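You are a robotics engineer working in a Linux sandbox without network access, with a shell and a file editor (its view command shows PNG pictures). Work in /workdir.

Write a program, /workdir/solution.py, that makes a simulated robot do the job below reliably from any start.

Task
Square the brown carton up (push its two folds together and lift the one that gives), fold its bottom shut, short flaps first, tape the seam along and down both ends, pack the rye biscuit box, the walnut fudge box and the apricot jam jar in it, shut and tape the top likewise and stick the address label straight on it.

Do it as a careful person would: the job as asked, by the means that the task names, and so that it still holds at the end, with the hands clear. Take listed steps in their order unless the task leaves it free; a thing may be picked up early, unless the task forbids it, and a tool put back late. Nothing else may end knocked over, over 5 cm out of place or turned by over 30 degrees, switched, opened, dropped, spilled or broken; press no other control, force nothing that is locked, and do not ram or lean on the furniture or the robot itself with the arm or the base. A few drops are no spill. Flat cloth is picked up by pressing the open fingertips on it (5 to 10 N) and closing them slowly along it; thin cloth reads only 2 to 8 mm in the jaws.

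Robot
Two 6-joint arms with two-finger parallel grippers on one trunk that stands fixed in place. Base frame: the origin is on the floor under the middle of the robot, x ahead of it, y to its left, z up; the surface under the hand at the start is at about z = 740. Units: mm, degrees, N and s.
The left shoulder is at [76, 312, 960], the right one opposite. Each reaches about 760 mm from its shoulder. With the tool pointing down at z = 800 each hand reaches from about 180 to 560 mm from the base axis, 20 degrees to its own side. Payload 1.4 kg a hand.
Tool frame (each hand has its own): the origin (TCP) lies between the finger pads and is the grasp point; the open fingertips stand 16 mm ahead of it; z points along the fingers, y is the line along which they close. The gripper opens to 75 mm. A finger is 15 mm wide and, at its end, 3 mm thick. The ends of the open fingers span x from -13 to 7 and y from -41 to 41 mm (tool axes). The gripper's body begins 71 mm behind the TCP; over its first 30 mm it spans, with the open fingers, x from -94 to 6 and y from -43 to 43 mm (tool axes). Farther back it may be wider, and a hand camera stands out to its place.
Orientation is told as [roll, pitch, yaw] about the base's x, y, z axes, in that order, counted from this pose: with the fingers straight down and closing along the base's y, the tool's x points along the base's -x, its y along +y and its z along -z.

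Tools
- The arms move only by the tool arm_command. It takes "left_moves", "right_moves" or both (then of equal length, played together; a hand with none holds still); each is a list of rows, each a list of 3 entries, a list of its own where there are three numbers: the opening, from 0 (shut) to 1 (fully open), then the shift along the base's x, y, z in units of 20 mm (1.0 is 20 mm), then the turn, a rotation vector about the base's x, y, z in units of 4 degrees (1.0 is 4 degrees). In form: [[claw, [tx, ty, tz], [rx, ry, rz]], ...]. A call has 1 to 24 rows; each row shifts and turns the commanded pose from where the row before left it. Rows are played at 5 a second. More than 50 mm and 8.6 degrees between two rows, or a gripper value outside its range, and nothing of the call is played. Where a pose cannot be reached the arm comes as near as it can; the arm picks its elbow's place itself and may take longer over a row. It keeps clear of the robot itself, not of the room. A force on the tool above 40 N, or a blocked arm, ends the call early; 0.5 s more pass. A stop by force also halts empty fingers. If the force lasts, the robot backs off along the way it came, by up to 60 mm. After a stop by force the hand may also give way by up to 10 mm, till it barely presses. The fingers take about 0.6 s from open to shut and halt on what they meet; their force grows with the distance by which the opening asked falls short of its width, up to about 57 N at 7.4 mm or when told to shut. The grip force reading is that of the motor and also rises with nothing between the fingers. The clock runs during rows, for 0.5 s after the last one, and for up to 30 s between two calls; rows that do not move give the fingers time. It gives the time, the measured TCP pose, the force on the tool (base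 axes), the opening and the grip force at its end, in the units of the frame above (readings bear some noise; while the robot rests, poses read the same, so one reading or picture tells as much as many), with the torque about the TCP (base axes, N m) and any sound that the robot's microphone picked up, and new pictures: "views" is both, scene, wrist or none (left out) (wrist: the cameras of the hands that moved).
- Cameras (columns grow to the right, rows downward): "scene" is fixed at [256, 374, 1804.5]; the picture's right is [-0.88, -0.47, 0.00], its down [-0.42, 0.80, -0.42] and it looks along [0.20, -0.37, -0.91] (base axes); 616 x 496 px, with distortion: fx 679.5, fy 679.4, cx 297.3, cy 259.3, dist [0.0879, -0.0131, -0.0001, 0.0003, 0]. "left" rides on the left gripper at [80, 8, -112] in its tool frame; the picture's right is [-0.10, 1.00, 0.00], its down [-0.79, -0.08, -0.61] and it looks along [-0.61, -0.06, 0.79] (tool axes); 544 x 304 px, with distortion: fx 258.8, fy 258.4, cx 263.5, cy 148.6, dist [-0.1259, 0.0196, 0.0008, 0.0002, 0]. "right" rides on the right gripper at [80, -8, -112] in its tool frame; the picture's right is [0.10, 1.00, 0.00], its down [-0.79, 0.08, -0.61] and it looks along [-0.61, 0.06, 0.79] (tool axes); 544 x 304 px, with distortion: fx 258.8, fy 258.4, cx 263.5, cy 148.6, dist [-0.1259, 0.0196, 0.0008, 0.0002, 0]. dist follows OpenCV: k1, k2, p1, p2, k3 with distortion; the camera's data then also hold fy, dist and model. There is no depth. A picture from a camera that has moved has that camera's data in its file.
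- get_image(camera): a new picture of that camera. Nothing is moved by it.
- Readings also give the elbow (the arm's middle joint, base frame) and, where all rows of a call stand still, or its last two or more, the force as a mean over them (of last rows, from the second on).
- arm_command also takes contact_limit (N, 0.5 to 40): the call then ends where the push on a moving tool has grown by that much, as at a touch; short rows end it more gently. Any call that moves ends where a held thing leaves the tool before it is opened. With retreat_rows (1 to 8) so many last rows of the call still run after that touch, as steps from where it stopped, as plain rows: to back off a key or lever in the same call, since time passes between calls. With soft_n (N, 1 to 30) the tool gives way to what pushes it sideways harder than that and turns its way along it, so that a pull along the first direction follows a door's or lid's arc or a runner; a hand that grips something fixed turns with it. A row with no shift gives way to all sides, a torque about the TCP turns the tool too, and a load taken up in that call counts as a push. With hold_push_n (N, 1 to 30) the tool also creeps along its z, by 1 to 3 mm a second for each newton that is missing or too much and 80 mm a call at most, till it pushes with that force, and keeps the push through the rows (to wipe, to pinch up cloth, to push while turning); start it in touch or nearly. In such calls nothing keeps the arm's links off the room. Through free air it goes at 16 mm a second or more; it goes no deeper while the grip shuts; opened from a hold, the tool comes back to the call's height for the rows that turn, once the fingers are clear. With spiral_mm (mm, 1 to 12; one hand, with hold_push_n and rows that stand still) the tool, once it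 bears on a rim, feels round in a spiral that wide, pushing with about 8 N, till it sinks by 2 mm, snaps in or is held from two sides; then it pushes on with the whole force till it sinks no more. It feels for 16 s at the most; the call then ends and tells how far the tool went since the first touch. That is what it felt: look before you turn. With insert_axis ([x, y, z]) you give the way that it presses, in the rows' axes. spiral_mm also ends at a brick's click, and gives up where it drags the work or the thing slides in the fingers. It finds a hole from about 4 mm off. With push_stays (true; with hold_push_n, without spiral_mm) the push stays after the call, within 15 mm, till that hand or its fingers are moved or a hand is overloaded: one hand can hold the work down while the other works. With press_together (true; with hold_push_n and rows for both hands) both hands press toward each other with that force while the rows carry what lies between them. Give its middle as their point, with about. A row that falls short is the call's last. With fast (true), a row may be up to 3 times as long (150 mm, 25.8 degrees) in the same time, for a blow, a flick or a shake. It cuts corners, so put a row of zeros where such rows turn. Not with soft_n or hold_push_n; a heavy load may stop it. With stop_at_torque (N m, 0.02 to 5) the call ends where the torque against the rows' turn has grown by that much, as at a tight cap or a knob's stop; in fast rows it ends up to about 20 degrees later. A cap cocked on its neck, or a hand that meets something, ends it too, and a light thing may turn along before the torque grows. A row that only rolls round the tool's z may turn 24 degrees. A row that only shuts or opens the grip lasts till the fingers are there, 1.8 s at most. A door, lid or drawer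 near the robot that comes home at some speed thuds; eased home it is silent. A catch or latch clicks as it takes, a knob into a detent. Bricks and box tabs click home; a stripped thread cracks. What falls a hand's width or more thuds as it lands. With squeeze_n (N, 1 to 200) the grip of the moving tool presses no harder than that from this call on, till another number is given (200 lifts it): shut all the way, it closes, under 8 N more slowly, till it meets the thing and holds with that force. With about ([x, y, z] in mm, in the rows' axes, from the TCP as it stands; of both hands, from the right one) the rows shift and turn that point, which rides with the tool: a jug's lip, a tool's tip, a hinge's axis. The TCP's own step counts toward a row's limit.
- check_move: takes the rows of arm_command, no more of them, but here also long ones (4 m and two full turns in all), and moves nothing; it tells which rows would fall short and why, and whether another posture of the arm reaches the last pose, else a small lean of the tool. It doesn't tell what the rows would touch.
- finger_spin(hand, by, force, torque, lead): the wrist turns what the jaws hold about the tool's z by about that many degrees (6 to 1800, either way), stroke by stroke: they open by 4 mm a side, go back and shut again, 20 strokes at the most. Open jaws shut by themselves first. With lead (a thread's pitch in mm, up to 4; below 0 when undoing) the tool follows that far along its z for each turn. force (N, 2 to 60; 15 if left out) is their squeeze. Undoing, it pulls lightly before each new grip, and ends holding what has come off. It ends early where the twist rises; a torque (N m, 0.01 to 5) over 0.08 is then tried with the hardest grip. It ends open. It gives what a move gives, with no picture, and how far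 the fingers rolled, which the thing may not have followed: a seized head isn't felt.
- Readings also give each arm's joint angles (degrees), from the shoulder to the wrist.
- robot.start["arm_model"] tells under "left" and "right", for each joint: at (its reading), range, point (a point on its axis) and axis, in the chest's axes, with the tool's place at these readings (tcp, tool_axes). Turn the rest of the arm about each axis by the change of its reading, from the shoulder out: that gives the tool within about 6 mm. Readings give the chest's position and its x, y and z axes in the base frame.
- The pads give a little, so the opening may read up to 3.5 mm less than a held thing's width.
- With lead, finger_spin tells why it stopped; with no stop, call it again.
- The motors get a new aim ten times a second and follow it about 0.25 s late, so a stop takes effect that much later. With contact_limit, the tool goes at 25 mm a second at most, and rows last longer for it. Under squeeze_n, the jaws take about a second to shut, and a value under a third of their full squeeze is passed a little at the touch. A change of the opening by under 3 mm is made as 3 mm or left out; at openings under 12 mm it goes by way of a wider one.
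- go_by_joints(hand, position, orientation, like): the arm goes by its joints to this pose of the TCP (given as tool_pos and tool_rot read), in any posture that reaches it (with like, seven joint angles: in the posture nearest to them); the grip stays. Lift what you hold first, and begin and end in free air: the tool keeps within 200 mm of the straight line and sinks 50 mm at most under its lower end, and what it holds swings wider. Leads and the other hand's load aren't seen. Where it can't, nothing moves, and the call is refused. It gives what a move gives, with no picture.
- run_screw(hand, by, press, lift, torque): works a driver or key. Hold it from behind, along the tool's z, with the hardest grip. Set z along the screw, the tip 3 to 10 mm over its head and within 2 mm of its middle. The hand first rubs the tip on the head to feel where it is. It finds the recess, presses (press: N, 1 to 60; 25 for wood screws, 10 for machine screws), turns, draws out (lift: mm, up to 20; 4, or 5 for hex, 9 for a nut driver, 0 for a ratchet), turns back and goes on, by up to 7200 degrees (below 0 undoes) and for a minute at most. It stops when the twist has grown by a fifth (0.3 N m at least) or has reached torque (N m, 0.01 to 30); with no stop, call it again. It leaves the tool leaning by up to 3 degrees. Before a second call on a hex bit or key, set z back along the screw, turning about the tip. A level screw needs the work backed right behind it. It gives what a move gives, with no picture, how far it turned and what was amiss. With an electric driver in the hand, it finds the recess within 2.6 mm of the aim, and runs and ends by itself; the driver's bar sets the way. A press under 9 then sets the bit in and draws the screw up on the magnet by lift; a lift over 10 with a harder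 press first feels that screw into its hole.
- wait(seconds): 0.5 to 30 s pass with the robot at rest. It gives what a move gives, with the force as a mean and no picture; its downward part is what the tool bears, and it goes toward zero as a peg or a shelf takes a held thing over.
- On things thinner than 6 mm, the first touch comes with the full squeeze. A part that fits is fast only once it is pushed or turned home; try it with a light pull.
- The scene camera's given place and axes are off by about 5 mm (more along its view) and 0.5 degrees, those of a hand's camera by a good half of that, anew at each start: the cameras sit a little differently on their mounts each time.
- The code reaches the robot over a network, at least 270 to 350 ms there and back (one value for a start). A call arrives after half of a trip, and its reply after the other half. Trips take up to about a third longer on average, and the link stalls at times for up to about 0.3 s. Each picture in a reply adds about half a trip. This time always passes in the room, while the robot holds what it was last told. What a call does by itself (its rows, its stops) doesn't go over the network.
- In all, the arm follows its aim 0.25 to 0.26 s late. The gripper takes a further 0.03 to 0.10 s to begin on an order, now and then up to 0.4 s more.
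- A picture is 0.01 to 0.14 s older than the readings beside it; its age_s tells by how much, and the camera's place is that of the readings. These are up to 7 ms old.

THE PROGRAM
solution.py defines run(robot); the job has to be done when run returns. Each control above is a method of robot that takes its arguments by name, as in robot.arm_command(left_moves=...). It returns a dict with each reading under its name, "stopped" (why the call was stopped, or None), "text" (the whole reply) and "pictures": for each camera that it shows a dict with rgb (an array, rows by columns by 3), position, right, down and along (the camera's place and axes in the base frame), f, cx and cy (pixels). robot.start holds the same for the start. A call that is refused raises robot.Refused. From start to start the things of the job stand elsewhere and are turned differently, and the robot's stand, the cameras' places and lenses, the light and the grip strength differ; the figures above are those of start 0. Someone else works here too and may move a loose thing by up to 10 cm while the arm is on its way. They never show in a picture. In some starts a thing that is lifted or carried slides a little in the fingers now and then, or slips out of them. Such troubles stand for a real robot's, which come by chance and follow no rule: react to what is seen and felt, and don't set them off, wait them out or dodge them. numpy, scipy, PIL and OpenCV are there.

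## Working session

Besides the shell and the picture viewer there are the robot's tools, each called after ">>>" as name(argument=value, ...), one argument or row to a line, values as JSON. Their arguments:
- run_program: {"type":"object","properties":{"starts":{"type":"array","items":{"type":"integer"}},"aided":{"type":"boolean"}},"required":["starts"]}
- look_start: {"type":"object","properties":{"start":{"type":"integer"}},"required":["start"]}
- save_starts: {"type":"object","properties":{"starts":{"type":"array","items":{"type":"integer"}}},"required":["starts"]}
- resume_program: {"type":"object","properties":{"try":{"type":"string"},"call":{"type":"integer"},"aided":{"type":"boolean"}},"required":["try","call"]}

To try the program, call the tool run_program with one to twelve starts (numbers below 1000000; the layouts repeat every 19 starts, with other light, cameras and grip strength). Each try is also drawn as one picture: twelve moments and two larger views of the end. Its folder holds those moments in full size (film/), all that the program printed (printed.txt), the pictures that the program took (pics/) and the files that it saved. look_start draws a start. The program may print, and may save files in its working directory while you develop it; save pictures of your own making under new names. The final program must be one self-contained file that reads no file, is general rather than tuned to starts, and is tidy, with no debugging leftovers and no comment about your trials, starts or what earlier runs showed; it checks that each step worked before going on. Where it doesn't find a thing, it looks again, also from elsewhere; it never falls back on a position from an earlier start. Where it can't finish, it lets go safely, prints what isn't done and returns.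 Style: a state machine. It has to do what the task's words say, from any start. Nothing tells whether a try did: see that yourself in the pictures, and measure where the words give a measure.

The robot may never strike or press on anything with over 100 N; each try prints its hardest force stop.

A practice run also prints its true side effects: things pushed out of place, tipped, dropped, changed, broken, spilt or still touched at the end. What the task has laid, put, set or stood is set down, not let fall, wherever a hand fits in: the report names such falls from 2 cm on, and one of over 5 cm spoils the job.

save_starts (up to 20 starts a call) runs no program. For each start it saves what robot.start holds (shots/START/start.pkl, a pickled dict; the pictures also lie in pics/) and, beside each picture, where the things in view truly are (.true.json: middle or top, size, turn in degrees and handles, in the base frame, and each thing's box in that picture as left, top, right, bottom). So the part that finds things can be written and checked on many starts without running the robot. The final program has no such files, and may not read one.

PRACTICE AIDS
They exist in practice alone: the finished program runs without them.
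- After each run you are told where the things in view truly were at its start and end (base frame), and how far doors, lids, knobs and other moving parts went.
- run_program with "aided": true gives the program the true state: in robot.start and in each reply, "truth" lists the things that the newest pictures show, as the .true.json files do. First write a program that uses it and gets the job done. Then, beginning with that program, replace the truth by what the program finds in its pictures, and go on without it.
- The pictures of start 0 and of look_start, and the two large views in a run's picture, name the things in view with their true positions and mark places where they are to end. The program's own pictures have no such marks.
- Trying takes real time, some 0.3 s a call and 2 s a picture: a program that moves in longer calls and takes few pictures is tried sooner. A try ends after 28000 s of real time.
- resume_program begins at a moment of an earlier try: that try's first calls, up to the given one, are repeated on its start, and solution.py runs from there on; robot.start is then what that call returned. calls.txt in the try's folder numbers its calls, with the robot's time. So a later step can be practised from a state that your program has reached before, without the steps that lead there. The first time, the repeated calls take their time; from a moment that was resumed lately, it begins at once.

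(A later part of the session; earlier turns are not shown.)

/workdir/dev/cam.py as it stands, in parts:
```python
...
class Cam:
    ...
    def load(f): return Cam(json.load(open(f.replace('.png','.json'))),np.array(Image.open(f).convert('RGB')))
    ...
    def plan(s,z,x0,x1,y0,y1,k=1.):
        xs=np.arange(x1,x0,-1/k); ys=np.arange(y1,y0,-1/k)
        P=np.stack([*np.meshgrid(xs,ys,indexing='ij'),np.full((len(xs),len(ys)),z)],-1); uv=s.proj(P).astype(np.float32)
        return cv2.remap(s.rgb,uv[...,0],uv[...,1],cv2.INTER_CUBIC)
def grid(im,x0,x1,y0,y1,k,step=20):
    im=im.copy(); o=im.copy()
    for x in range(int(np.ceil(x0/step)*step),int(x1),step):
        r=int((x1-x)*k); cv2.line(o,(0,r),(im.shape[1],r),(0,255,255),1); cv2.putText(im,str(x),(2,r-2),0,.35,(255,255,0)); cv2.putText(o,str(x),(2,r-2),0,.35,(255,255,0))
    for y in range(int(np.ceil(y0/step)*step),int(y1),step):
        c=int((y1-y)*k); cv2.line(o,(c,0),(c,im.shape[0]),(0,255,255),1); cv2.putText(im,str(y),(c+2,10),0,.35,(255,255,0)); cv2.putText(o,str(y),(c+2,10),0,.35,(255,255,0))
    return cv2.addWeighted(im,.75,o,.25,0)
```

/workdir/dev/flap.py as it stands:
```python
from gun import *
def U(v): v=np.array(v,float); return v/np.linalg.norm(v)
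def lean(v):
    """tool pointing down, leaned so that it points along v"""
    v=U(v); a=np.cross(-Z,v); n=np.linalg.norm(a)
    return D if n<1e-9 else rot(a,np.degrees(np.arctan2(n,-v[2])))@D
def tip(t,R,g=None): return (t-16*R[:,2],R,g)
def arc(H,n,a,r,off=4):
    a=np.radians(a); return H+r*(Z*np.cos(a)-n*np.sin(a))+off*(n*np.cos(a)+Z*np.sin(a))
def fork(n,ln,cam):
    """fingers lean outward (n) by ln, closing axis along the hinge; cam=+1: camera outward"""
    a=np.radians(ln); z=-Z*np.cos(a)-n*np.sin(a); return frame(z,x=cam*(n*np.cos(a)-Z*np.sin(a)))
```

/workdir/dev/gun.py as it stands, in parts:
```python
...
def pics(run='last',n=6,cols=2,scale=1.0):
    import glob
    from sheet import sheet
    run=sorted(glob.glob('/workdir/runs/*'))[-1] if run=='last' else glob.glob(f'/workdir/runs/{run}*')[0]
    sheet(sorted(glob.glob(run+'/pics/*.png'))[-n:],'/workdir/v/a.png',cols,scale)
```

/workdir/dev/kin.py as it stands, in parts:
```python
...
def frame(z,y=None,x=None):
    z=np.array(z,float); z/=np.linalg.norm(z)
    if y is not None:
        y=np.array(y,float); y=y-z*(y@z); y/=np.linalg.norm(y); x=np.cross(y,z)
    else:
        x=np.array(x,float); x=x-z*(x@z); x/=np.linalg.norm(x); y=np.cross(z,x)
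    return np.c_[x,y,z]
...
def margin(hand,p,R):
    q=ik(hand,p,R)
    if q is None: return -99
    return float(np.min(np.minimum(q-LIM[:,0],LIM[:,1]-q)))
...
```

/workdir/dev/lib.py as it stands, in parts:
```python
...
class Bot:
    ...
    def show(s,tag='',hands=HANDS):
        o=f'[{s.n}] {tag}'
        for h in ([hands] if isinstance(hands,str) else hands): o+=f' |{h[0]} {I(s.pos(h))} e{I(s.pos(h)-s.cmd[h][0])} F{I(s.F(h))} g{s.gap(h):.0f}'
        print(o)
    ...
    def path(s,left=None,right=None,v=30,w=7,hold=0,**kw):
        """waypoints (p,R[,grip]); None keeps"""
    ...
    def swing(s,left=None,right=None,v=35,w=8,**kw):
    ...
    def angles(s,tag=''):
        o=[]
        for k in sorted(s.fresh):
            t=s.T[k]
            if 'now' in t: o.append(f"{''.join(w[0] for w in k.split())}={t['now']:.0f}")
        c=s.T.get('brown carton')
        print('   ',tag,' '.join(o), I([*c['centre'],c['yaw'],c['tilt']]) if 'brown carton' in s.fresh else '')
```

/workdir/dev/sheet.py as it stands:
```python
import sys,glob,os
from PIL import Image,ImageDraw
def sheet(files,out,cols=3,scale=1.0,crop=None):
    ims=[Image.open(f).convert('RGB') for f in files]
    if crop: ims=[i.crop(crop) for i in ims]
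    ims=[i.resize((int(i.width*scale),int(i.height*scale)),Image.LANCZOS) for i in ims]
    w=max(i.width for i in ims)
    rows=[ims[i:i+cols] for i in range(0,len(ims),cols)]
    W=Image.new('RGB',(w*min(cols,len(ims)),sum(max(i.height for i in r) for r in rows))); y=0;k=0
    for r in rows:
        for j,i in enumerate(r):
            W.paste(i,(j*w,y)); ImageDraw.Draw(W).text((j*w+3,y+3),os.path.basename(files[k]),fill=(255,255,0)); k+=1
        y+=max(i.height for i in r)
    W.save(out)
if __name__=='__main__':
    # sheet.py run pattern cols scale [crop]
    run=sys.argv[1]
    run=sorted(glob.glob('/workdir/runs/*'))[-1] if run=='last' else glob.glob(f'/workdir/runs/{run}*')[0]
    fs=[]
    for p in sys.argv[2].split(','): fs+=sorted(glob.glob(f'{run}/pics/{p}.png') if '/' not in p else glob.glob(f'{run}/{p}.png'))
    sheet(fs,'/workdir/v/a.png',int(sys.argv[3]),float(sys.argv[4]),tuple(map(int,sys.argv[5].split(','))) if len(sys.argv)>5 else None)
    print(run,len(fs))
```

```bash
cd /workdir; cat > dev/t.py <<'E'
from cam import *
ims=[]
for n in (1,2,3,5,9,10,12,14,15,16,17,18):
    c=Cam.load(f'/workdir/shots/{n}/pics/000_scene.png'); im=c.plan(742,100,800,-600,560,.42); im=grid(im,100,800,-600,560,.42,100); cv2.putText(im,str(n),(200,30),0,1,(255,0,0),2); ims.append(im)
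Image.fromarray(np.vstack([np.hstack(ims[i:i+3]) for i in range(0,12,3)])).save('/workdir/v/a.png')
E
cd dev; python3 t.py
```

```text
(no output)
```

View /workdir/v/a.png

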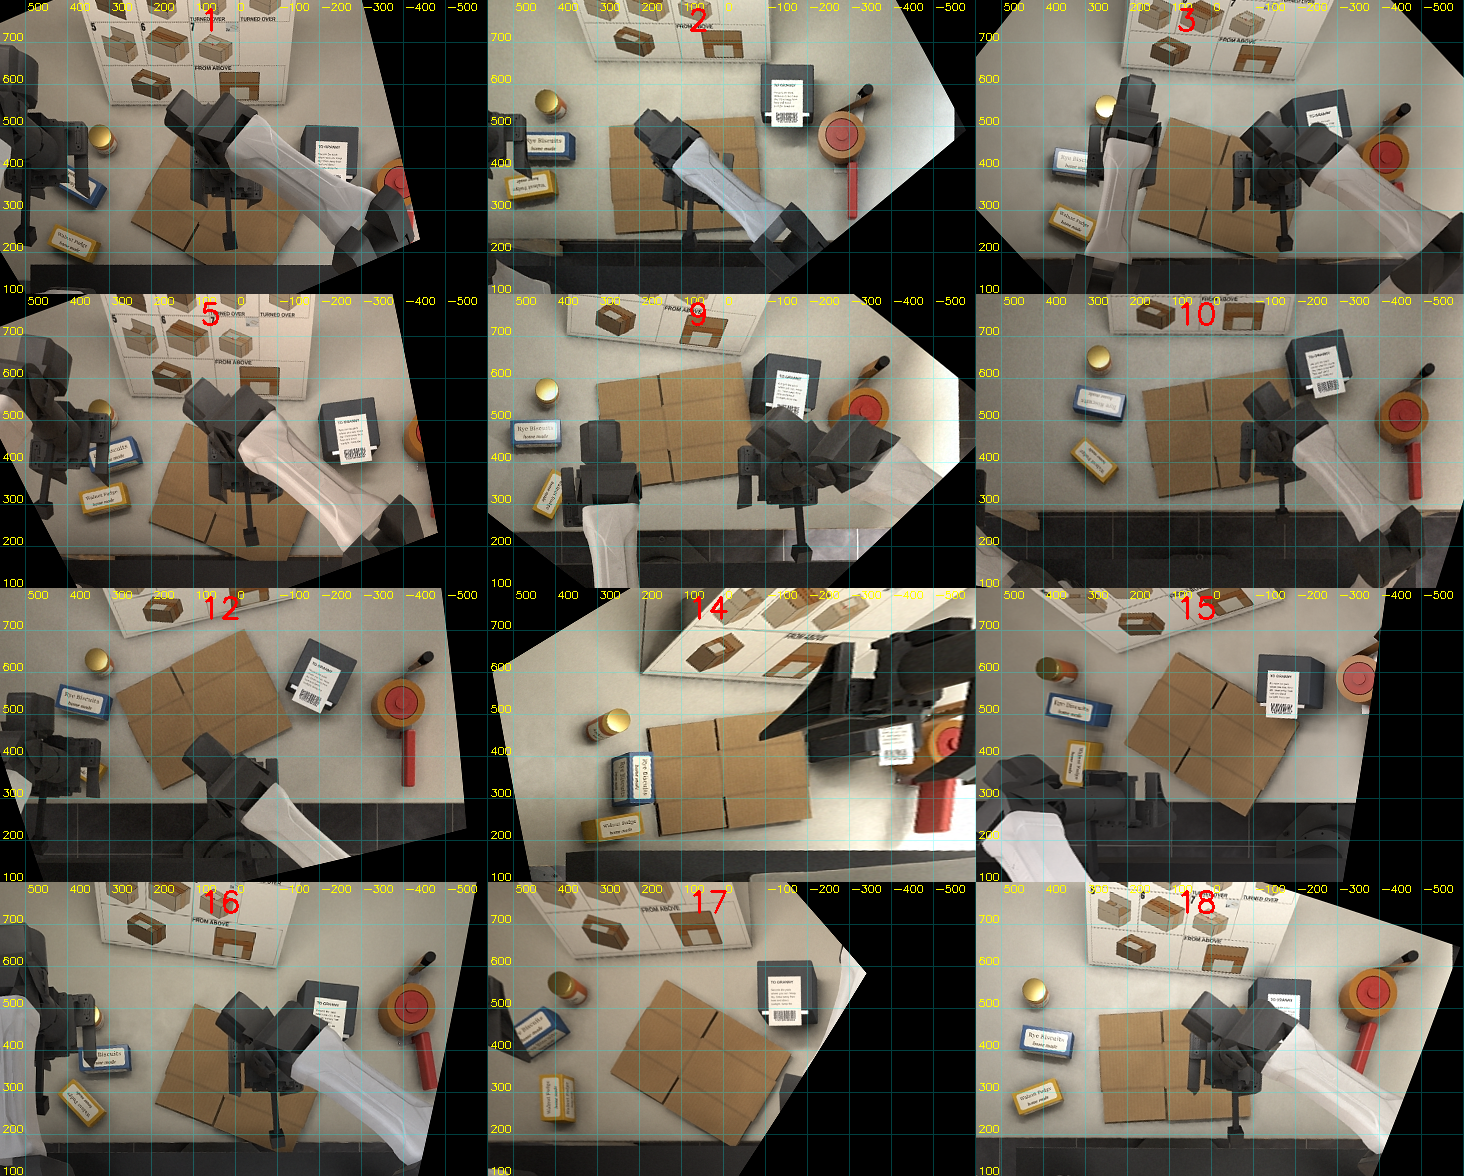

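```bash
cd /workdir; for r in 042 044 046; do echo == $r; cat runs/${r}_start7/solution.py | tail -n +3 | cut -c1-220; cat runs/${r}_start7/printed.txt | cut -c1-150; done
```

```text
== 042
def run(robot):
    b=Bot(robot); b.verb=200; h='left'
    b.by(h,V(0,15,60),v=10); b.img(); b.angles()
    C,a,th=box(b); C[2]=918; n=rot(Z,th-90)@a; H=C+101*a
    def P(A,off,r=58):
        R=lean(-Z-n*np.tan(np.radians(np.interp(A,[30,90],[45,10])))+.2*X); return tip(arc(H,n,A,r,2)+Z*off,R,0)
    b.swing(left=P(30,35)); b.mv(h,*P(30,10),v=8); b.show('',h)
    for A,o in ((30,0),(35,-5),(45,-6),(55,-6),(70,-6),(85,-6),(100,-6),(115,-6)):
        b.mv(h,*P(A,o),v=4); b.show(A,h); b.img(); b.angles()
     bbf=1 btf=1 bw=96 fbf=-2 ftf=0 lbf=26 ltf=0 lw=84 rbf=0 rtf=0 rw=84 (265,-13,869,-88,90)
[4]  |l (333,62,987) e(-1,-5,-4) F(0,0,1) g0
[5] 30 |l (333,62,977) e(-1,-5,-4) F(0,0,3) g0
     bbf=1 btf=1 bw=96 fbf=-2 ftf=0 lbf=36 ltf=0 lw=84 rbf=0 rw=84 (267,-15,869,-88,90)
[7] 35 |l (331,55,972) e(-2,-8,-1) F(-2,3,2) g0
     bbf=1 btf=1 bw=96 fbf=-2 ftf=0 lbf=44 ltf=0 lw=84 rbf=0 rtf=0 rw=84 (267,-15,869,-88,90)
[9] 45 |l (332,45,967) e(-1,-8,0) F(-2,3,4) g0
     bbf=1 btf=1 bw=94 fbf=-2 ftf=0 lbf=54 ltf=0 lw=86 rbf=0 rtf=0 rw=86 (266,-19,869,-88,90)
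[11] 55 |l (332,36,960) e(-1,-9,0) F(-2,3,4) g0
     bbf=1 btf=1 bw=94 fbf=-2 ftf=0 lbf=64 ltf=0 lw=86 rbf=0 rtf=0 rw=86 (266,-21,869,-88,90)
[13] 70 |l (331,27,948) e(0,-8,0) F(-2,4,6) g0
     bbf=1 btf=0 bw=93 fbf=-2 ftf=0 lbf=81 ltf=0 lw=87 rbf=0 rw=87 (265,-23,869,-88,90)
[15] 85 |l (333,22,932) e(2,-7,-2) F(-2,3,3) g0
     bbf=-2 btf=2 bw=93 fbf=-1 ftf=1 lbf=100 ltf=0 lw=87 rbf=0 rw=87 (267,-24,869,-88,90)
[17] 100 |l (331,21,916) e(0,-8,-3) F(1,0,3) g0
     bbf=-1 btf=2 bw=93 fbf=-1 ftf=1 lbf=117 ltf=0 lw=87 rbf=0 rw=87 (267,-24,869,-88,90)
[19] 115 |l (331,22,902) e(0,-11,-3) F(0,-1,4) g0
     bbf=-1 btf=2 bw=93 fbf=-1 ftf=1 lbf=124 ltf=0 lw=87 rbf=0 rw=87 (266,-13,869,-89,90)
== 044
def run(robot):
    b=Bot(robot); b.verb=200
    b.img(); C,a,th=box(b); C[2]=918; d=rot(Z,-90)@a; print(C,a,th)
    N={'left':a,'right':-a}; H={h:C+101*N[h]-SIDE[h]*d*12 for h in HANDS}
    def P(h,A,off=3,r=56):
        n=N[h]; t=U(np.cross(Z,n)); t*=np.sign(t[0]); R=lean(-Z-n*np.tan(np.radians(np.interp(A,[0,30,90],[48,42,15])))+.3*t)
        if h=='right' and abs(a[0])>.5: R=lean(-Z-n*np.tan(np.radians(np.interp(A,[0,30,90],[48,42,15])))+.6*t)
        return tip(arc(H[h],n,A,r,off),R,0)
    for h in HANDS:
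        for A in (0,60,125): print(h,A,ik(h,*P(h,A)[:2]))
    b.swing(left=P('left',0,40),right=P('right',0,35)); b.go(right=P('right',0,20),left=P('left',0,20)); b.img()
    b.go(right=P('right',0),left=P('left',0),v=5); b.img(); b.angles()
    for a0,a1 in ((0,15),(15,30),(30,60),(60,90),(90,110),(110,125),(125,135)):
        b.path(**{h:[P(h,a) for a in np.arange(a0,a1+1,5)] for h in HANDS},v=10); b.show(a1); b.img(); b.angles()
    b.path(**{h:[P(h,a) for a in np.arange(125,40,-15)] for h in HANDS}); b.go(**{h:P(h,0,25) for h in HANDS}); b.img(); b.angles()
[342.8   2.9 918. ] [-0.  1. -0.] 84.4
left 0 [ 11.8  -4.7 121.1  35.3  48.2  22.8]
left 60 [ 30.7   0.8 112.9  37.8  75.   34.6]
left 125 [ 37.2   9.  113.8  35.3  88.7  37.5]
right 0 [ 11.5   2.9 113.6  37.1  47.1  22. ]
right 60 [ 28.8   7.  106.4  39.2  73.2  33. ]
right 125 [ 35.   14.1 107.6  36.6  87.1  35.6]
     bbf=1 btf=1 bw=96 fbf=0 ftf=1 lbf=0 ltf=0 lw=84 rbf=0 rtf=0 rw=84 (267,9,869,-89,90)
[7] 15 |l (322,108,982) e(-3,5,-2) F(-2,2,0) g0 |r (355,-101,981) e(2,-4,-3) F(-2,-3,-1) g0
     bbf=1 btf=1 bw=101 fbf=0 ftf=1 lbf=8 ltf=0 lw=79 rbf=7 rtf=0 rw=79 (265,3,869,-78,90)
[9] 30 |l (322,97,976) e(-3,8,-4) F(-3,7,2) g0 |r (354,-90,977) e(1,-7,-3) F(-2,-6,3) g0
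     bbf=-1 bw=101 fbf=-2 ftf=1 lbf=20 ltf=0 lw=79 rbf=20 rtf=0 rw=79 (265,3,869,-77,90)
[11] 60 |l (323,74,964) e(-3,10,2) F(-2,10,13) g0 |r (353,-66,964) e(2,-8,1) F(-4,-8,8) g0
     bbf=-12 btf=1 bw=102 fbf=-12 ftf=0 lbf=50 ltf=0 lw=78 rbf=51 rtf=0 rw=78 (264,2,869,-76,90)
[13] 90 |l (341,64,948) e(15,12,12) F(2,11,24) g0 |r (368,-53,948) e(17,-7,12) F(0,-10,22) g0
     bbf=-21 btf=16 bw=100 fbf=-20 lbf=67 ltf=0 lw=80 rbf=68 rtf=-0 rw=80 (284,1,867,-76,90)
[15] 110 |l (331,54,922) e(6,0,6) F(1,0,4) g0 |r (354,-48,919) e(3,1,3) F(2,0,5) g0
     bbf=-4 bw=93 fbf=-7 ftf=-0 lbf=114 ltf=1 lw=87 rbf=111 rtf=-1 rw=87 (272,-12,869,-76,90)
[17] 125 |l (345,53,916) e(20,-7,13) F(0,1,14) g0 |r (355,-48,907) e(4,6,4) F(1,1,3) g0
     bbf=-7 bw=92 fbf=-7 ftf=-3 lbf=116 ltf=1 lw=88 rbf=122 rtf=-1 rw=88 (278,-11,869,-76,91)
[19] 135 |l (352,54,913) e(27,-12,17) F(-1,0,15) g0 |r (355,-53,900) e(3,8,4) F(3,2,5) g0
     bbf=-7 bw=92 fbf=-7 ftf=-3 lbf=118 ltf=1 lw=88 rbf=129 rtf=-1 rw=88 (283,-12,869,-76,91)
     bbf=-4 btf=5 bw=93 fbf=-7 ftf=-1 lbf=68 ltf=1 lw=87 rbf=72 rtf=-1 rw=87 (270,-11,869,-75,90)
== 046
from pinch import hold
def run(robot):
    b=Bot(robot); b.verb=200
    H=V(420,23,922)
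    b.swing(left=(V(330,280,1010),rpy(0,-20,0)))
    d=rot(Z,15)@X; R=hold(H,15,72,-1)[1]; p=H+Z*55+d*2
    b.swing(right=(V(370,-100,1050),hold(H,15,55,-1)[1],.8)); b.swing(right=(p+Z*45-d*8,hold(H,15,64,-1)[1],.8)); b.mv('right',p,R,v=10); b.mv('right',g=.3); b.jaw('right',0); b.img(); b.angles(); b.show()
    C=V(425,-20,922)
    b.mv('right',C+70*rot(Z,60)@X+Z*53,hold(H,60,74,-1)[1],v=10,w=3); b.img(); b.angles()
    b.jaw('right',.6); p,R=b.cmd['right']; b.mv('right',p-R[:,2]*50,hold(H,60,58,-1)[1],v=15); b.swing(right=(V(330,-280,1030),rpy(0,-30,0),0))
    b.img(); b.angles(); C,a,th=box(b); d=rot(Z,-90)@a; print(C,a,th)
    N={'left':d,'right':-d}; H={h:C+77*N[h] for h in HANDS}
    def P(h,A,off=3,r=54):
        n=N[h]; t=-a; R=lean(-Z-n*np.tan(np.radians(np.interp(A,[0,30,90],[55,50,35])))+(.6 if h=='left' else .2)*t)
        return tip(arc(H[h],n,A,r,off),R,0)
    for h in HANDS:
        for A in (0,60,90): print(h,A,ik(h,*P(h,A)[:2]))
    b.swing(left=P('left',0,40),right=P('right',0,35)); b.go(right=P('right',0,20),left=P('left',0,20))
    b.go(right=P('right',0),left=P('left',0),v=5); b.img(); b.angles()
    for a0,a1 in ((0,15),(15,30),(30,45),(45,60),(60,80),(80,95)):
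        b.path(**{h:[P(h,a) for a in np.arange(a0,a1+1,5)] for h in HANDS},v=10); b.show(a1); b.img(); b.angles()
     bbf=8 btf=5 bw=90 fbf=-7 lbf=68 ltf=1 lw=90 rbf=73 rtf=-1 rw=90 (276,-18,869,-74,88)
[7]  |l (328,279,1012) e(-2,-1,2) F(0,1,0) g0 |r (413,22,981) e(-9,-2,4) F(0,3,11) g5
     bbf=8 bw=90 fbf=-7 ftf=-5 lbf=69 ltf=1 lw=90 rbf=73 rtf=-1 rw=90 (372,-94,869,-32,90)
     bbf=2 bw=90 fbf=-7 ftf=-3 lbf=68 lw=90 rbf=72 rw=90 (371,-97,869,-32,90)
[411.8 -32.9 922. ] [-0.8  0.5 -0. ] 89.5
left 0 [14.2 47.5 55.3 69.5 33.2 18.4]
left 60 [22.7 33.2 79.2 43.7 47.5 32.1]
left 90 [26.  30.3 86.9 35.2 56.1 34.5]
right 0 [ 16.8 -13.1 132.2  10.6  63.2  29.5]
right 60 [ 26.9   1.6 116.6  20.2  77.3  31.7]
right 90 [ 29.8   8.6 111.1  24.9  82.8  32.1]
     bbf=2 btf=6 bw=92 fbf=-6 ftf=-3 lbf=68 ltf=1 lw=88 rbf=72 rw=88 (367,-91,871,-33,91)
[18] 15 |l (453,40,982) e(4,4,-2) F(7,3,1) g0 |r (364,-102,980) e(-4,-3,-5) F(-4,-5,-1) g0
     bbf=8 btf=5 bw=90 fbf=6 ftf=-2 lbf=68 ltf=1 lw=90 rbf=72 rw=90 (375,-96,869,-31,90)
[20] 30 |l (454,35,974) e(14,11,-6) F(9,11,3) g0 |r (364,-101,965) e(-12,-14,-16) F(-8,-9,1) g0
     bbf=8 btf=5 bw=90 fbf=6 ftf=-2 lbf=68 ltf=1 lw=90 rbf=72 rw=90 (375,-97,869,-31,90)
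[22] 45 |l (459,31,963) e(25,17,-10) F(12,15,5) g0 |r (364,-99,953) e(-18,-23,-20) F(-11,-14,5) g0
     bbf=8 btf=5 bw=90 fbf=6 ftf=-2 lbf=68 ltf=1 lw=90 rbf=72 rw=90 (375,-97,869,-31,90)
[24] 60 |l (459,25,957) e(30,20,-6) F(11,18,8) g0 |r (362,-101,940) e(-26,-34,-24) F(-11,-17,6) g0
     bbf=8 btf=3 bw=90 fbf=6 ftf=1 lbf=68 ltf=1 lw=90 rbf=72 rw=90 (373,-100,869,-31,90)
[26] 80 |l (469,30,940) e(45,31,-6) F(9,24,12) g0 |r (369,-91,934) e(-23,-31,-12) F(-15,-21,17) g0
     bbf=2 btf=11 bw=90 fbf=8 ftf=-7 lbf=69 lw=90 rbf=72 rtf=-1 rw=90 (380,-90,868,-31,90)
  [28] note ['stopped in row 4 (left hand): the force on the tool passed its limit at 42 N (the readings are from after the stop); the commanded pose 
[28] STOP stopped in row 4 (left hand): the force on the tool passed its limit at 42 N (the readings are from after the stop); the commanded pose is n
```

```bash
cd /workdir; ls runs/047_start7/film; python3 dev/sheet.py 047 '155_scene,162_scene' 2 1.5 60,60,560,440
```

```text
00_160s.png
01_178s.png
02_188s.png
03_197s.png
04_201s.png
05_206s.png
06_213s.png
07_218s.png
08_220s.png
09_227s.png
10_230s.png
11_233s.png
/workdir/runs/047_start7 2
```

View /workdir/v/a.png

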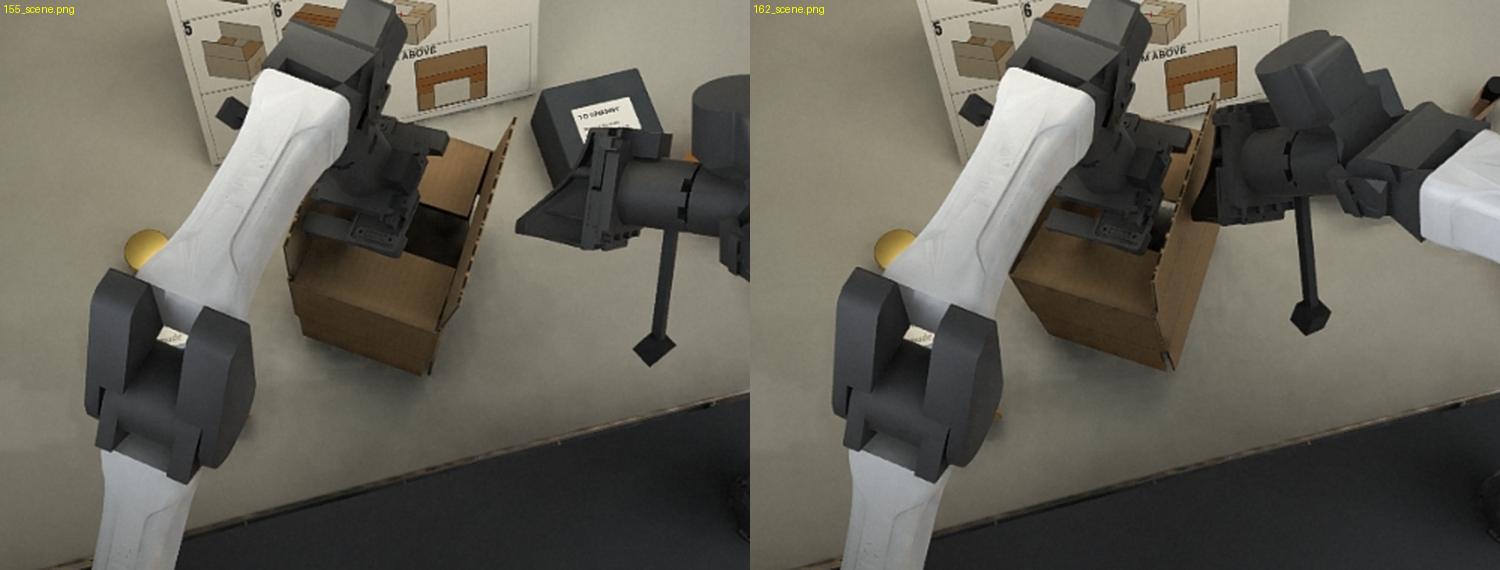

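```bash
cd /workdir; cat > dev/col.py <<'E'
from srch import *
from scipy.spatial import cKDTree
def cloud(h,g,skip=0):
    P={}; f=[]
    for z in np.r_[16:-72:-5.8]:
        if 16-z<skip: continue
        x0=np.interp(-z,[-16,42,65],[-13,-80,-94]); th=3+(16-z)*.27
        for x in np.linspace(x0,7,max(2,int((7-x0)/8))):
            for s in (1,-1): f+=[(x,s*g*37.5,z),(x,s*(g*37.5+th),z)]
    P['finger']=np.array(f)
    P['body']=np.array([(x,y,z) for x in np.linspace(-94,6,11) for y in np.linspace(-48,48,11) for z in (-71,-86,-101,-115)])
    P['neck']=np.array([(-44+32*np.cos(a),32*np.sin(a),z) for a in np.arange(0,6.28,.4) for z in range(-120,-205,-12)])
    s=SIDE[h]
    P['stalk']=np.array([(x,8*s+a,-112+c) for x in range(-10,75,8) for a in (-5,5) for c in (-5,5)])
    P['cam']=np.array([(80+a,8*s+b,-112+c) for a in (-16,0,16) for b in (-14,0,14) for c in (-16,0,16)])
    return P
def hand(h,p,R,g=0,skip=0):
    P={k:p+v@R.T for k,v in cloud(h,g or 0,skip).items()}; r=ik(h,p,R,True)
    if r is not None:
        k=r[1]; S=np.array([v for v in np.vstack([np.eye(3),-np.eye(3)])]+[U([a,b,c]) for a in (1,-1) for b in (1,-1) for c in (1,-1)])
        P['wrist']=np.vstack([k['w']+(k['j4']-k['w'])*t+36*S for t in np.linspace(0,1,5)])
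        P['fore']=np.vstack([k['j4']+(k['el']-k['j4'])*t+34*S for t in np.linspace(0,1,14)])
    return P
def slab(o,u,v,th=3.5):
    """plate with corner o and edges u, v"""
    return o+u/2+v/2,np.c_[U(u),U(v),U(np.cross(u,v))],V(np.linalg.norm(u)/2,np.linalg.norm(v)/2,th/2)
def carton(C,a,f=(0,0,0,0),low=740):
    """C: middle of the rim at the long hinges; a: toward the near short wall; flaps near, far, left, right"""
    d=rot(Z,-90)@a; B={}
    for (k,n,t,D_,L,dz),A in zip((('N',a,d,101,148,-4),('F',-a,d,101,148,-4),('L',d,a,77,200,0),('R',-d,a,77,200,0)),f):
        H=C+n*D_+Z*dz; B['w'+k]=slab(H-t*L/2,t*L,Z*(low-H[2]))
        if A is not None: B['f'+k]=slab(H-t*L/2,t*L,arc(H,n,A,75,0)-H)
    return B
def dist(P,b):
    d=np.abs((P-b[0])@b[1])-b[2]; return (np.linalg.norm(np.maximum(d,0),axis=1)+np.minimum(d.max(1),0)).min()
def clear(P,B,lim=12,no=()):
    o=sorted((dist(v,b),k,n) for k,v in P.items() for n,b in B.items() if (k,n) not in no and n not in no)
    return ' '.join(f'{k}-{n}:{d:.0f}' for d,k,n in o[:4] if d<lim)
def apart(A,B):
    o=min((cKDTree(v).query(w)[0].min(),k,n) for k,v in A.items() for n,w in B.items()); return f'{o[1]}/{o[2]}:{o[0]:.0f}'
def az(t): return V(np.cos(np.radians(t)),np.sin(np.radians(t)),0)
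def dirn(t,pitch): return az(t)*np.cos(np.radians(pitch))-Z*np.sin(np.radians(pitch))
def Q(h,p,R,*_):
    q=ik(h,p,R); return 'NONE' if q is None else I(q)+f'm{margin(h,p,R):.0f}'
E
cat > dev/t.py <<'E'
from col import *
for C,T in ((V(412,-33,922),148),(V(420,20,922),135),(V(420,20,922),150),(V(420,20,852),140)):
    a=az(T); d=rot(Z,-90)@a; print(C,T)
    R=frame(dirn(T-90,72),y=a); r=tip(C-d*32-Z*10,R,1); print('right',Q('right',*r),clear(hand('right',*r),carton(C,a,(None,None,40,0)),20))
    for pit in (15,30):
      for A in (0,40,75):
        H=C+77*d; M=rot(np.cross(Z,-d),A); R=M@frame(dirn(T+180,pit),y=d); p=H+a*92+M@Z*54
        print(pit,A,Q('left',p,R),clear(hand('left',p,R,.05),carton(C,a,(90,90,None,0)),20),apart(hand('left',p,R),hand('right',*r)))
E
cd dev; python3 t.py
```

```text
[412. -33. 922.] 148
right (35,24,87,52,83,-22)m36 finger-fL:8 finger-fR:10 body-fR:11
15 0 (37,-16,151,-31,94,1)m24  finger/finger:44
15 40 (57,-3,151,-45,124,-33)m24  finger/finger:26
15 75 (65,23,152,-79,138,-71)m9 finger-fN:4 finger-wN:6 finger-fR:15 finger/finger:31
30 0 (36,-13,136,-3,94,2)m39  finger/finger:38
30 40 (59,-2,136,-13,133,-22)m39  finger/finger:18
30 75 (68,22,140,-55,154,-61)m24 finger-fR:0 finger-fN:5 finger-wN:7 body-fR:7 finger/finger:28
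[420.  20. 922.] 135
right (41,32,75,55,89,-4)m33 finger-fL:8 finger-fR:10 body-fR:11
15 0 (13,-12,148,-28,59,-9)m27  finger/finger:44
15 40 (33,-13,160,-46,88,-41)m15  finger/finger:26
15 75 (45,17,168,-91,105,-74)m-3 finger-fN:4 finger-wN:6 finger-fR:15 finger/finger:31
30 0 (16,-10,133,1,65,-16)m42  finger/finger:38
30 40 (40,-14,149,-22,104,-38)m26  finger/finger:18
30 75 (54,14,160,-74,127,-71)m14 finger-fR:0 finger-fN:5 finger-wN:7 body-fR:7 finger/finger:28
[420.  20. 922.] 150
right (40,33,73,57,84,-19)m31 finger-fL:8 finger-fR:10 body-fR:11
15 0 (26,-22,155,-28,86,-1)m20  finger/finger:44
15 40 (50,-11,158,-44,119,-35)m17  finger/finger:26
15 75 (60,19,160,-84,134,-72)m4 finger-fN:4 finger-wN:6 finger-fR:15 finger/finger:31
30 0 (27,-19,140,-1,87,-2)m35  finger/finger:38
30 40 (52,-10,144,-15,129,-25)m31  finger/finger:18
30 75 (63,17,150,-61,151,-63)m25 finger-fR:0 finger-fN:5 finger-wN:7 body-fR:7 finger/finger:28
[420.  20. 852.] 140
right (41,35,86,41,87,-9)m47 finger-fL:8 finger-fR:10 body-fR:11
15 0 (16,1,160,-54,67,-6)m15  finger/finger:44
15 40 (39,13,166,-77,98,-39)m9  finger/finger:26
15 75 (51,48,162,-116,115,-74)m-28 finger-fN:4 finger-wN:6 finger-fR:15 finger/finger:31
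30 0 (19,-5,147,-20,72,-11)m28  finger/finger:38
30 40 (44,2,157,-44,113,-34)m18  finger/finger:18
30 75 (57,40,156,-95,136,-69)m-7 finger-fR:0 finger-fN:5 finger-wN:7 body-fR:7 finger/finger:28
```

```bash
cd /workdir; cat > solution.py <<'E'
import sys; sys.path.insert(0,'/workdir/dev')
from col import *
def run(robot):
    b=Bot(robot); b.verb=200
    b.img(); b.angles(); C,a,th=box(b); d=rot(Z,-90)@a; T=np.degrees(np.arctan2(a[1],a[0])); print(C,T,th)
    RB=frame(dirn(T-90,72),y=a); B=lambda z,o=0:tip(C-d*(32+o)+Z*z,RB,1)
    def P(A,back=0,g=0,pit=18,dz=0):
        H=C+77*d; M=rot(np.cross(Z,-d),A); R=M@frame(dirn(T+180,pit),y=d); return H+a*(92+back)+M@Z*54+Z*dz,R,g
    b.swing(left=P(0,50,.6),right=tip(C-d*30+Z*100,frame(dirn(T-90,60),y=a),1)); b.img('left')
    b.go(left=P(0,0,.6),right=B(40),v=12); b.img('left'); b.jaw('left',0); b.show(); b.img(); b.angles()
    b.go(right=B(-10),v=8); b.show(); b.img(); b.angles()
    for a0,a1 in ((0,15),(15,30),(30,42)):
        b.path(left=[P(x,dz=-6) for x in np.arange(a0,a1+1,3)],v=10); b.show(a1); b.img(); b.angles()
    b.path(right=[B(40),tip(C-d*50+Z*100,frame(dirn(T-90,60),y=a),1)],v=15); b.img(); b.angles()
    for a0,a1 in ((42,57),(57,72)):
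        b.path(left=[P(x,dz=-6) for x in np.arange(a0,a1+1,3)],v=10); b.show(a1); b.img(); b.angles()
E
```

```text
(no output)
```

>>> resume_program(
  try="046_start7",
  call=111,
  aided=true,
)

```text
start 7: the program ran to its end; ended at 215 s after 21 calls; force stops 0; side effects: parcel back bottom is still touched; picture: runs/048_start7/film.png
truly, at the start (base frame, mm): brown carton middle [359.0, 25.0, 742.0], turned -90.0 degrees; rye biscuit box middle [400.0, 240.0, 760.0], turned -90.0 degrees; brown carton inside top [312.0, 25.0, 818.0], turned -90.0 degrees; walnut fudge box middle [305.0, 212.0, 758.0], turned -80.0 degrees; apricot jam jar middle [495.0, 230.0, 765.0], turned -90.0 degrees; address label middle [485.0, -320.0, 815.0], turned -90.0 degrees; brown carton back wall middle [359.0, -125.0, 751.0], turned to 178.0 degrees (shut 90.0, open 0.0); brown carton back bottom flap middle [268.0, -125.0, 751.0], turned to 0.0 degrees (shut 90.0, open 0.0); brown carton back top flap middle [451.0, -125.0, 751.0], turned to 0.0 degrees (shut 90.0, open 0.0); brown carton front bottom flap middle [268.0, 25.0, 742.0], turned to 0.0 degrees (shut 90.0, open 0.0); brown carton left wall middle [359.0, 50.0, 748.0], turned to 2.0 degrees (shut 90.0, open 0.0); brown carton left bottom flap middle [272.0, 50.0, 748.0], turned to 0.0 degrees (shut 90.0, open 0.0); brown carton left top flap middle [447.0, 50.0, 748.0], turned to 0.0 degrees (shut 90.0, open 0.0); brown carton front top flap middle [451.0, 25.0, 742.0], turned to 0.0 degrees (shut 90.0, open 0.0); label feeder middle [515.0, -320.0, 777.0], turned -90.0 degrees; red tape gun middle [386.0, -455.0, 769.0], turned 0.0 degrees
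truly, at the end (base frame, mm): brown carton middle [367.0, -102.0, 869.0], turned -34.0 degrees; rye biscuit box middle [400.0, 240.0, 760.0], turned -90.0 degrees; brown carton inside top [410.0, -40.0, 918.0], turned -34.0 degrees; walnut fudge box middle [304.0, 214.0, 758.0], turned -80.0 degrees; apricot jam jar middle [495.0, 230.0, 765.0], turned -90.0 degrees; address label middle [485.0, -320.0, 815.0], turned -90.0 degrees; brown carton left bottom flap middle [359.0, -7.0, 922.0], turned to 88.0 degrees (shut 90.0, open 0.0); brown carton left wall middle [329.0, 17.0, 871.0], turned to 87.4 degrees (shut 90.0, open 0.0); brown carton front bottom flap middle [363.0, -108.0, 960.0], turned to -6.6 degrees (shut 90.0, open 0.0); brown carton back bottom flap middle [438.0, -11.0, 936.0], turned to 74.7 degrees (shut 90.0, open 0.0); brown carton back wall middle [459.0, 21.0, 873.0], turned to 92.6 degrees (shut 90.0, open 0.0); brown carton right bottom flap middle [466.0, -76.0, 921.0], turned to 89.3 degrees (shut 90.0, open 0.0); brown carton left top flap middle [332.0, 19.0, 784.0], turned to 1.3 degrees (shut 90.0, open 0.0); brown carton right wall middle [497.0, -98.0, 871.0], turned to 87.4 degrees (shut 90.0, open 0.0); brown carton front top flap middle [369.0, -100.0, 778.0], turned to -0.4 degrees (shut 90.0, open 0.0); parcel leaflet middle [705.0, -70.0, 873.0], turned -90.0 degrees
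truly, parts that move: brown carton back wall turns from 90 (shut) to 0 (open) degrees: 178 at the start, 90.5 to 178 on the way, 92.6 at the end; brown carton back bottom flap turns from 90 (shut) to 0 (open) degrees: 0 at the start, 0 to 74.7 on the way, 74.7 at the end; brown carton back top flap turns from 90 (shut) to 0 (open) degrees: 0 at the start, 0 to 5.5 on the way, 5.5 at the end; brown carton front bottom flap turns from 90 (shut) to 0 (open) degrees: 0 at the start, -6.6 to 0 on the way, -6.6 at the end; brown carton left wall turns from 90 (shut) to 0 (open) degrees: 2 at the start, 2 to 89.5 on the way, 87.4 at the end; brown carton left bottom flap turns from 90 (shut) to 0 (open) degrees: 0 at the start, 0 to 99.2 on the way, 88 at the end; brown carton left top flap turns from 90 (shut) to 0 (open) degrees: 0 at the start, 0 to 1.4 on the way, 1.3 at the end; brown carton front top flap turns from 90 (shut) to 0 (open) degrees: 0 at the start, -2.8 to 0 on the way, -0.4 at the end
     bbf=2 bw=90 fbf=-7 ftf=-3 lbf=68 lw=90 rbf=72 rw=90 (371,-97,869,-32,90)
[411.8 -32.9 922. ] 148.0 89.5
[6]  |l (374,82,974) e(0,1,-2) F(-1,0,0) g3 |r (390,-64,979) e(-2,0,2) F(-1,-2,0) g75
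     bbf=4 btf=6 bw=91 fbf=-7 ftf=-3 lbf=68 ltf=1 lw=89 rbf=72 rtf=-1 rw=89 (368,-89,869,-35,90)
[8]  |l (374,82,974) e(0,1,-2) F(-2,-1,1) g3 |r (390,-65,930) e(-2,-1,3) F(0,0,4) g75
     bbf=4 btf=6 bw=91 fbf=-7 ftf=-3 lbf=97 ltf=1 lw=89 rbf=96 rtf=-1 rw=89 (368,-89,869,-35,90)
[10] 15 |l (369,69,970) e(2,0,2) F(1,1,3) g3 |r (391,-66,929) e(-2,-2,2) F(-3,-2,2) g75
     bbf=19 btf=6 bw=93 fbf=-7 ftf=-2 lbf=98 ltf=1 lw=87 rbf=97 rtf=-1 rw=87 (367,-90,869,-35,90)
[12] 30 |l (362,58,966) e(2,0,3) F(0,0,3) g3 |r (391,-68,929) e(-1,-3,2) F(-3,-1,1) g75
     bbf=34 bw=93 fbf=-7 ftf=-1 lbf=99 ltf=1 lw=87 rbf=97 rtf=-1 rw=87 (367,-92,870,-34,90)
[14] 42 |l (357,53,959) e(1,2,3) F(-1,4,1) g3 |r (391,-68,929) e(-1,-4,2) F(-2,-2,2) g75
     bbf=46 bw=93 fbf=-7 ftf=-1 lbf=99 ltf=1 lw=87 rbf=97 rtf=-1 rw=87 (367,-93,870,-34,90)
     bbf=46 bw=93 fbf=-7 ftf=-1 lbf=84 ltf=1 lw=87 rbf=89 rtf=-1 rw=87 (367,-94,869,-34,89)
[18] 57 |l (353,43,952) e(2,0,6) F(0,2,4) g3 |r (379,-83,1035) e(-2,-1,-1) F(2,2,1) g75
     bbf=59 bw=93 fbf=-7 ftf=-1 lbf=86 ltf=1 lw=87 rbf=89 rtf=-1 rw=87 (368,-100,869,-35,88)
[20] 72 |l (348,38,940) e(1,1,7) F(0,0,4) g3 |r (379,-83,1035) e(-2,-1,-1) F(2,2,1) g75
     bbf=75 bw=93 fbf=-7 ftf=-0 lbf=88 ltf=1 lw=87 rbf=89 rtf=-1 rw=87 (367,-102,869,-34,88)
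```

```bash
cd /workdir; for r in 022 023; do echo == $r; cat runs/${r}_start7/solution.py | tail -n +2 | cut -c1-250; cat runs/${r}_start7/printed.txt | cut -c1-150 | head -30; done; ls runs/02[1-5]*/pics
```

```text
== 022
from lib import *
D=rpy(0,0,0)
def G(t,al):
    a=np.radians(al); gx=-t*np.sin(a)-Z*np.cos(a); gz=np.cross(Z,t); return np.c_[gx,np.cross(gz,gx),gz]
def run(robot):
    b=Bot(robot); b.verb=90
    b.go(left=(V(330,330,950),D),right=(V(300,-472,860),D,.7)); b.img()
    b.mv('right',V(300,-472,768),v=12); b.jaw('right',0)
    c=V(424,-447,0); b.by('right',V(0,0,20),v=10)
    P=[(c+rot(Z,a)@(V(300,-472,788)-c),rot(Z,a)@D) for a in range(0,56,5)]
    b.path(right=P); b.by('right',V(0,0,-20),v=6); b.jaw('right',.7); b.by('right',V(0,0,90)); b.img(); g=b.T['red tape gun']; print(g)
    Rg=rot(Z,g['yaw']); o=V(*g['centre'])+Rg@V(141.5,-50.5,0)
    R=Rg@rot(Z,-180)@D; p=o+Rg@V(-175,33.5,-5); print(p,ik('right',p,R))
    b.path(right=[(p+V(0,0,90),Rg@rot(Z,a)@D) for a in (-60,-120,-180)],w=8); b.img('right')
    b.mv('right',p,v=12); b.show('down','right'); b.jaw('right',0); b.show('grip','right'); b.img('right'); b.img()
    b.by('right',V(0,0,150),v=15); b.wait(1); b.show('up','right'); print(b.last['right_mean force'],b.last['right_wrist_torque'],b.last['right_tool_rot']); b.img(); print(b.T['red tape gun'])
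    t=rot(Z,120)@X
    def tool(P,al): g=G(t,al); return P+g@V(-175,33.5,-5),g@rot(Z,180)@D
    b.mv('right',*tool(V(400,-170,860),45)); b.img(); b.img('right'); b.show('work','right'); print(b.T['red tape gun'],b.last['right_wrist_torque'])
    b.mv('left',V(400,90,830),rpy(-20,0,0),0); b.mv('left',V(400,90,757),v=8); b.show()
{'name': 'red tape gun', 'centre': [411.0, -481.0, 769.0], 'size': [307.0, 125.0, 58.0], 'yaw': 55.0, 'tilt': 0, 'foot_top_z': [740.0, 798.0], 'handle
[ 405.7 -518.2  764. ] [-38.4  43.9  95.1  40.9  90.   86.6]
[13] down |r (404,-518,765) e(-2,0,1) F(0,0,1) g53
[14] grip |r (406,-519,764) e(0,-1,0) F(0,0,0) g22
[18] up |r (405,-522,908) e(-1,-4,-6) F(1,-1,-5) g22
[0.49, -0.2, -5.32] [-0.22, 0.02, 0.01] [-0.2, -1.3, -125.0]
{'name': 'red tape gun', 'centre': [408.0, -484.0, 910.0], 'size': [307.0, 125.0, 58.0], 'yaw': 55.0, 'tilt': 2, 'foot_top_z': [876.0, 945.0], 'handle
  LIMIT right [ 390.7 -390.6  941.3] [ -32.7    9.7 -162.8] [-33.8  25.7  91.1  84.8  63.2 121. ]
  LIMIT right [ 388.6 -372.4  945.1] [ -37.7    9.2 -168.5] [-32.9  23.7  95.2  84.5  58.3 125.8]
  LIMIT right [ 386.4 -354.2  949. ] [ -42.6    8.2 -174.1] [-31.9  21.3  99.6  83.5  53.2 130.8]
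  LIMIT right [ 384.3 -336.   952.9] [ -47.3    6.8 -179.6] [-30.6  18.7 104.4  81.7  47.8 136.3]
  LIMIT right [ 382.1 -317.7  956.8] [-51.9   4.9 175.1] [-29.1  15.5 109.5  79.   42.3 142.7]
  LIMIT right [ 380.  -299.5  960.7] [-56.3   2.7 170. ] [-27.1  11.9 114.9  74.8  36.6 150.5]
  LIMIT right [ 377.9 -281.3  964.6] [-60.4   0.  165. ] [-24.7   7.3 120.9  68.4  31.  160.8]
  LIMIT right [ 375.7 -263.1  968.5] [-64.3  -3.  160.3] [-21.7   1.3 127.8  58.   25.8 175.4]
  LIMIT right [ 373.6 -244.9  972.4] [-68.   -6.3 155.7] [ -18.    -6.8  136.5   41.    22.2 -163.1]
  LIMIT right [ 371.4 -226.6  976.3] [-71.4  -9.8 151.3] [ -13.3  -16.   146.9   16.6   21.8 -135.3]
  [20] note ['right hand out of reach, approached as far as the arm can: row 7 (row 7: joint 6 at its en']
[22] work |r (388,-409,932) e(0,0,0) F(0,0,-4) g22
{'name': 'red tape gun', 'centre': [410.0, -385.0, 944.0], 'size': [307.0, 125.0, 58.0], 'yaw': 23.0, 'tilt': 28, 'foot_top_z': [881.0, 1007.0], 'hand
[24]  |l (400,90,764) e(0,0,6) F(-2,3,10) g0 |r (388,-409,932) e(0,0,0) F(1,-1,-5) g22
== 023
from gun import *
def run(robot):
    b=Bot(robot); b.verb=90
    t=rot(Z,120)@X; P=V(400,-170,860)
    b.by('right',V(0,0,30))
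    b.swing(right=tool(t,P,45)); b.img(); b.img('right'); b.show('work','right'); print(b.T['red tape gun'],b.last['right_wrist_torque'],b.last['right_joint angles'])
    b.mv('left',V(400,90,830),rpy(-20,0,0),0); b.mv('left',V(400,90,757),v=8); b.show()
    P[2]=790; b.mv('right',*tool(t,P,45)); b.show('','right')
    for z in (770,760,750,740):
        P[2]=z; b.mv('right',*tool(t,P,45),v=5); b.show(z,'right'); print(b.last['right_wrist_torque'])
    b.img(); b.img('left')
    for k in range(4):
        P=P+t*25; b.mv('right',*tool(t,P,45),v=5); b.show(k,'right'); print(b.last['right_wrist_torque'])
    b.img(); b.img('left')
[5] work |r (352,-77,996) e(-2,4,-11) F(2,3,-3) g22
{'name': 'red tape gun', 'centre': [364.0, -112.0, 981.0], 'size': [307.0, 125.0, 58.0], 'yaw': -63.0, 'tilt': 87, 'foot_top_z': [826.0, 1135.0], 'han
[7]  |l (400,89,764) e(0,-1,7) F(0,3,10) g0 |r (352,-77,996) e(-2,4,-12) F(2,1,-4) g22
  LIMIT right [354.3 -80.8 937.4] [-90. -45. 120.] [ 50.4  14.5 167.5 -92.1 110.4 -45. ]
[8]  |r (352,-78,928) e(-2,3,-9) F(0,0,0) g22
  LIMIT right [354.3 -80.8 932.4] [-90. -45. 120.] [ 50.4  17.  167.6 -94.5 110.4 -45. ]
  LIMIT right [354.3 -80.8 927.4] [-90. -45. 120.] [ 50.4  19.4 167.6 -97.  110.4 -45. ]
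  LIMIT right [354.3 -80.8 922.4] [-90. -45. 120.] [ 50.4  21.8 167.6 -99.4 110.4 -45. ]
  LIMIT right [354.3 -80.8 917.4] [-90. -45. 120.] [  50.4   24.3  167.5 -101.8  110.4  -45. ]
  [9] note ['right hand out of reach, approached as far as the arm can: row 3 (row 3: joint 4 at its en']
[9] 770 |r (352,-78,919) e(0,0,0) F(-1,-1,-1) g22
[0.2, 0.1, -0.01]
  LIMIT right [353.  -79.  914.9] [-85.1 -45.4 116.1] [ 51.   18.5 166.8 -91.7 111.3 -43.2]
  LIMIT right [353.6 -79.9 911.2] [-87.6 -45.2 118.1] [ 50.7  23.8 167.1 -99.1 110.9 -44.1]
  LIMIT right [354.3 -80.8 907.4] [-90. -45. 120.] [  50.4   29.2  167.1 -106.3  110.4  -45. ]
  [10] note ['right hand out of reach, approached as far as the arm can: row 1 (row 1: joint 4 at its en']
[10] 760 |r (352,-78,919) e(0,0,0) F(-1,0,-4) g22
[0.21, 0.08, -0.01]
  LIMIT right [352.8 -78.7 914.6] [-84.2 -45.4 115.4] [ 51.1  17.4 166.7 -89.7 111.6 -42.8]
  LIMIT right [353.2 -79.3 910.3] [-85.7 -45.4 116.5] [ 51.   21.5 166.9 -95.1 111.3 -43.4]
  LIMIT right [353.5 -79.8 906. ] [-87.1 -45.3 117.7] [  50.8   25.6  167.  -100.4  111.   -43.9]
  LIMIT right [353.9 -80.3 901.7] [-88.6 -45.1 118.9] [  50.6   29.8  166.9 -105.6  110.7  -44.5]
  LIMIT right [354.3 -80.8 897.4] [-90. -45. 120.] [  50.4   34.   166.6 -110.6  110.4  -45. ]
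  [11] note ['right hand out of reach, approached as far as the arm can: row 1 (row 1: joint 4 at its en']
[11] 750 |r (352,-78,919) e(0,0,0) F(-1,0,-4) g22
[0.2, 0.12, -0.02]
  LIMIT right [352.7 -78.6 914.4] [-83.8 -45.5 115. ] [ 51.2  17.  166.6 -88.9 111.7 -42.7]
  LIMIT right [352.9 -79.  909.9] [-84.9 -45.4 115.9] [ 51.   20.5 166.8 -93.4 111.5 -43.1]
  LIMIT right [353.2 -79.3 905.4] [-85.9 -45.3 116.7] [ 50.9  24.1 166.8 -97.9 111.3 -43.5]
  LIMIT right [353.5 -79.7 900.9] [-86.9 -45.3 117.5] [  50.8   27.7  166.8 -102.2  111.1  -43.8]
runs/021_start7/pics:
000_left.json
000_left.png
000_right.json
000_right.png
000_scene.json
000_scene.png
002_scene.json
002_scene.png
003_right.json
003_right.png
005_right.json
005_right.png
012_scene.json
012_scene.png
013_right.json
013_right.png

runs/022_start7/pics:
000_left.json
000_left.png
000_right.json
000_right.png
000_scene.json
000_scene.png
002_scene.json
002_scene.png
012_scene.json
012_scene.png
015_right.json
015_right.png
018_right.json
018_right.png
020_scene.json
020_scene.png
023_scene.json
023_scene.png
025_scene.json
025_scene.png
026_right.json
026_right.png

runs/023_start7/pics:
026_scene.json
026_scene.png
031_scene.json
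031_scene.png
032_right.json
032_right.png
042_scene.json
042_scene.png
043_left.json
043_left.png
049_scene.json
049_scene.png
050_left.json
050_left.png

runs/024_start7/pics:
027_scene.json
027_scene.png
032_scene.json
032_scene.png
033_right.json
033_right.png
043_scene.json
043_scene.png
044_left.json
044_left.png
050_scene.json
050_scene.png
051_left.json
051_left.png

runs/025_start7/pics:
053_left.json
053_left.png
064_scene.json
064_scene.png
065_left.json
065_left.png
068_left.json
068_left.png
069_scene.json
069_scene.png
```

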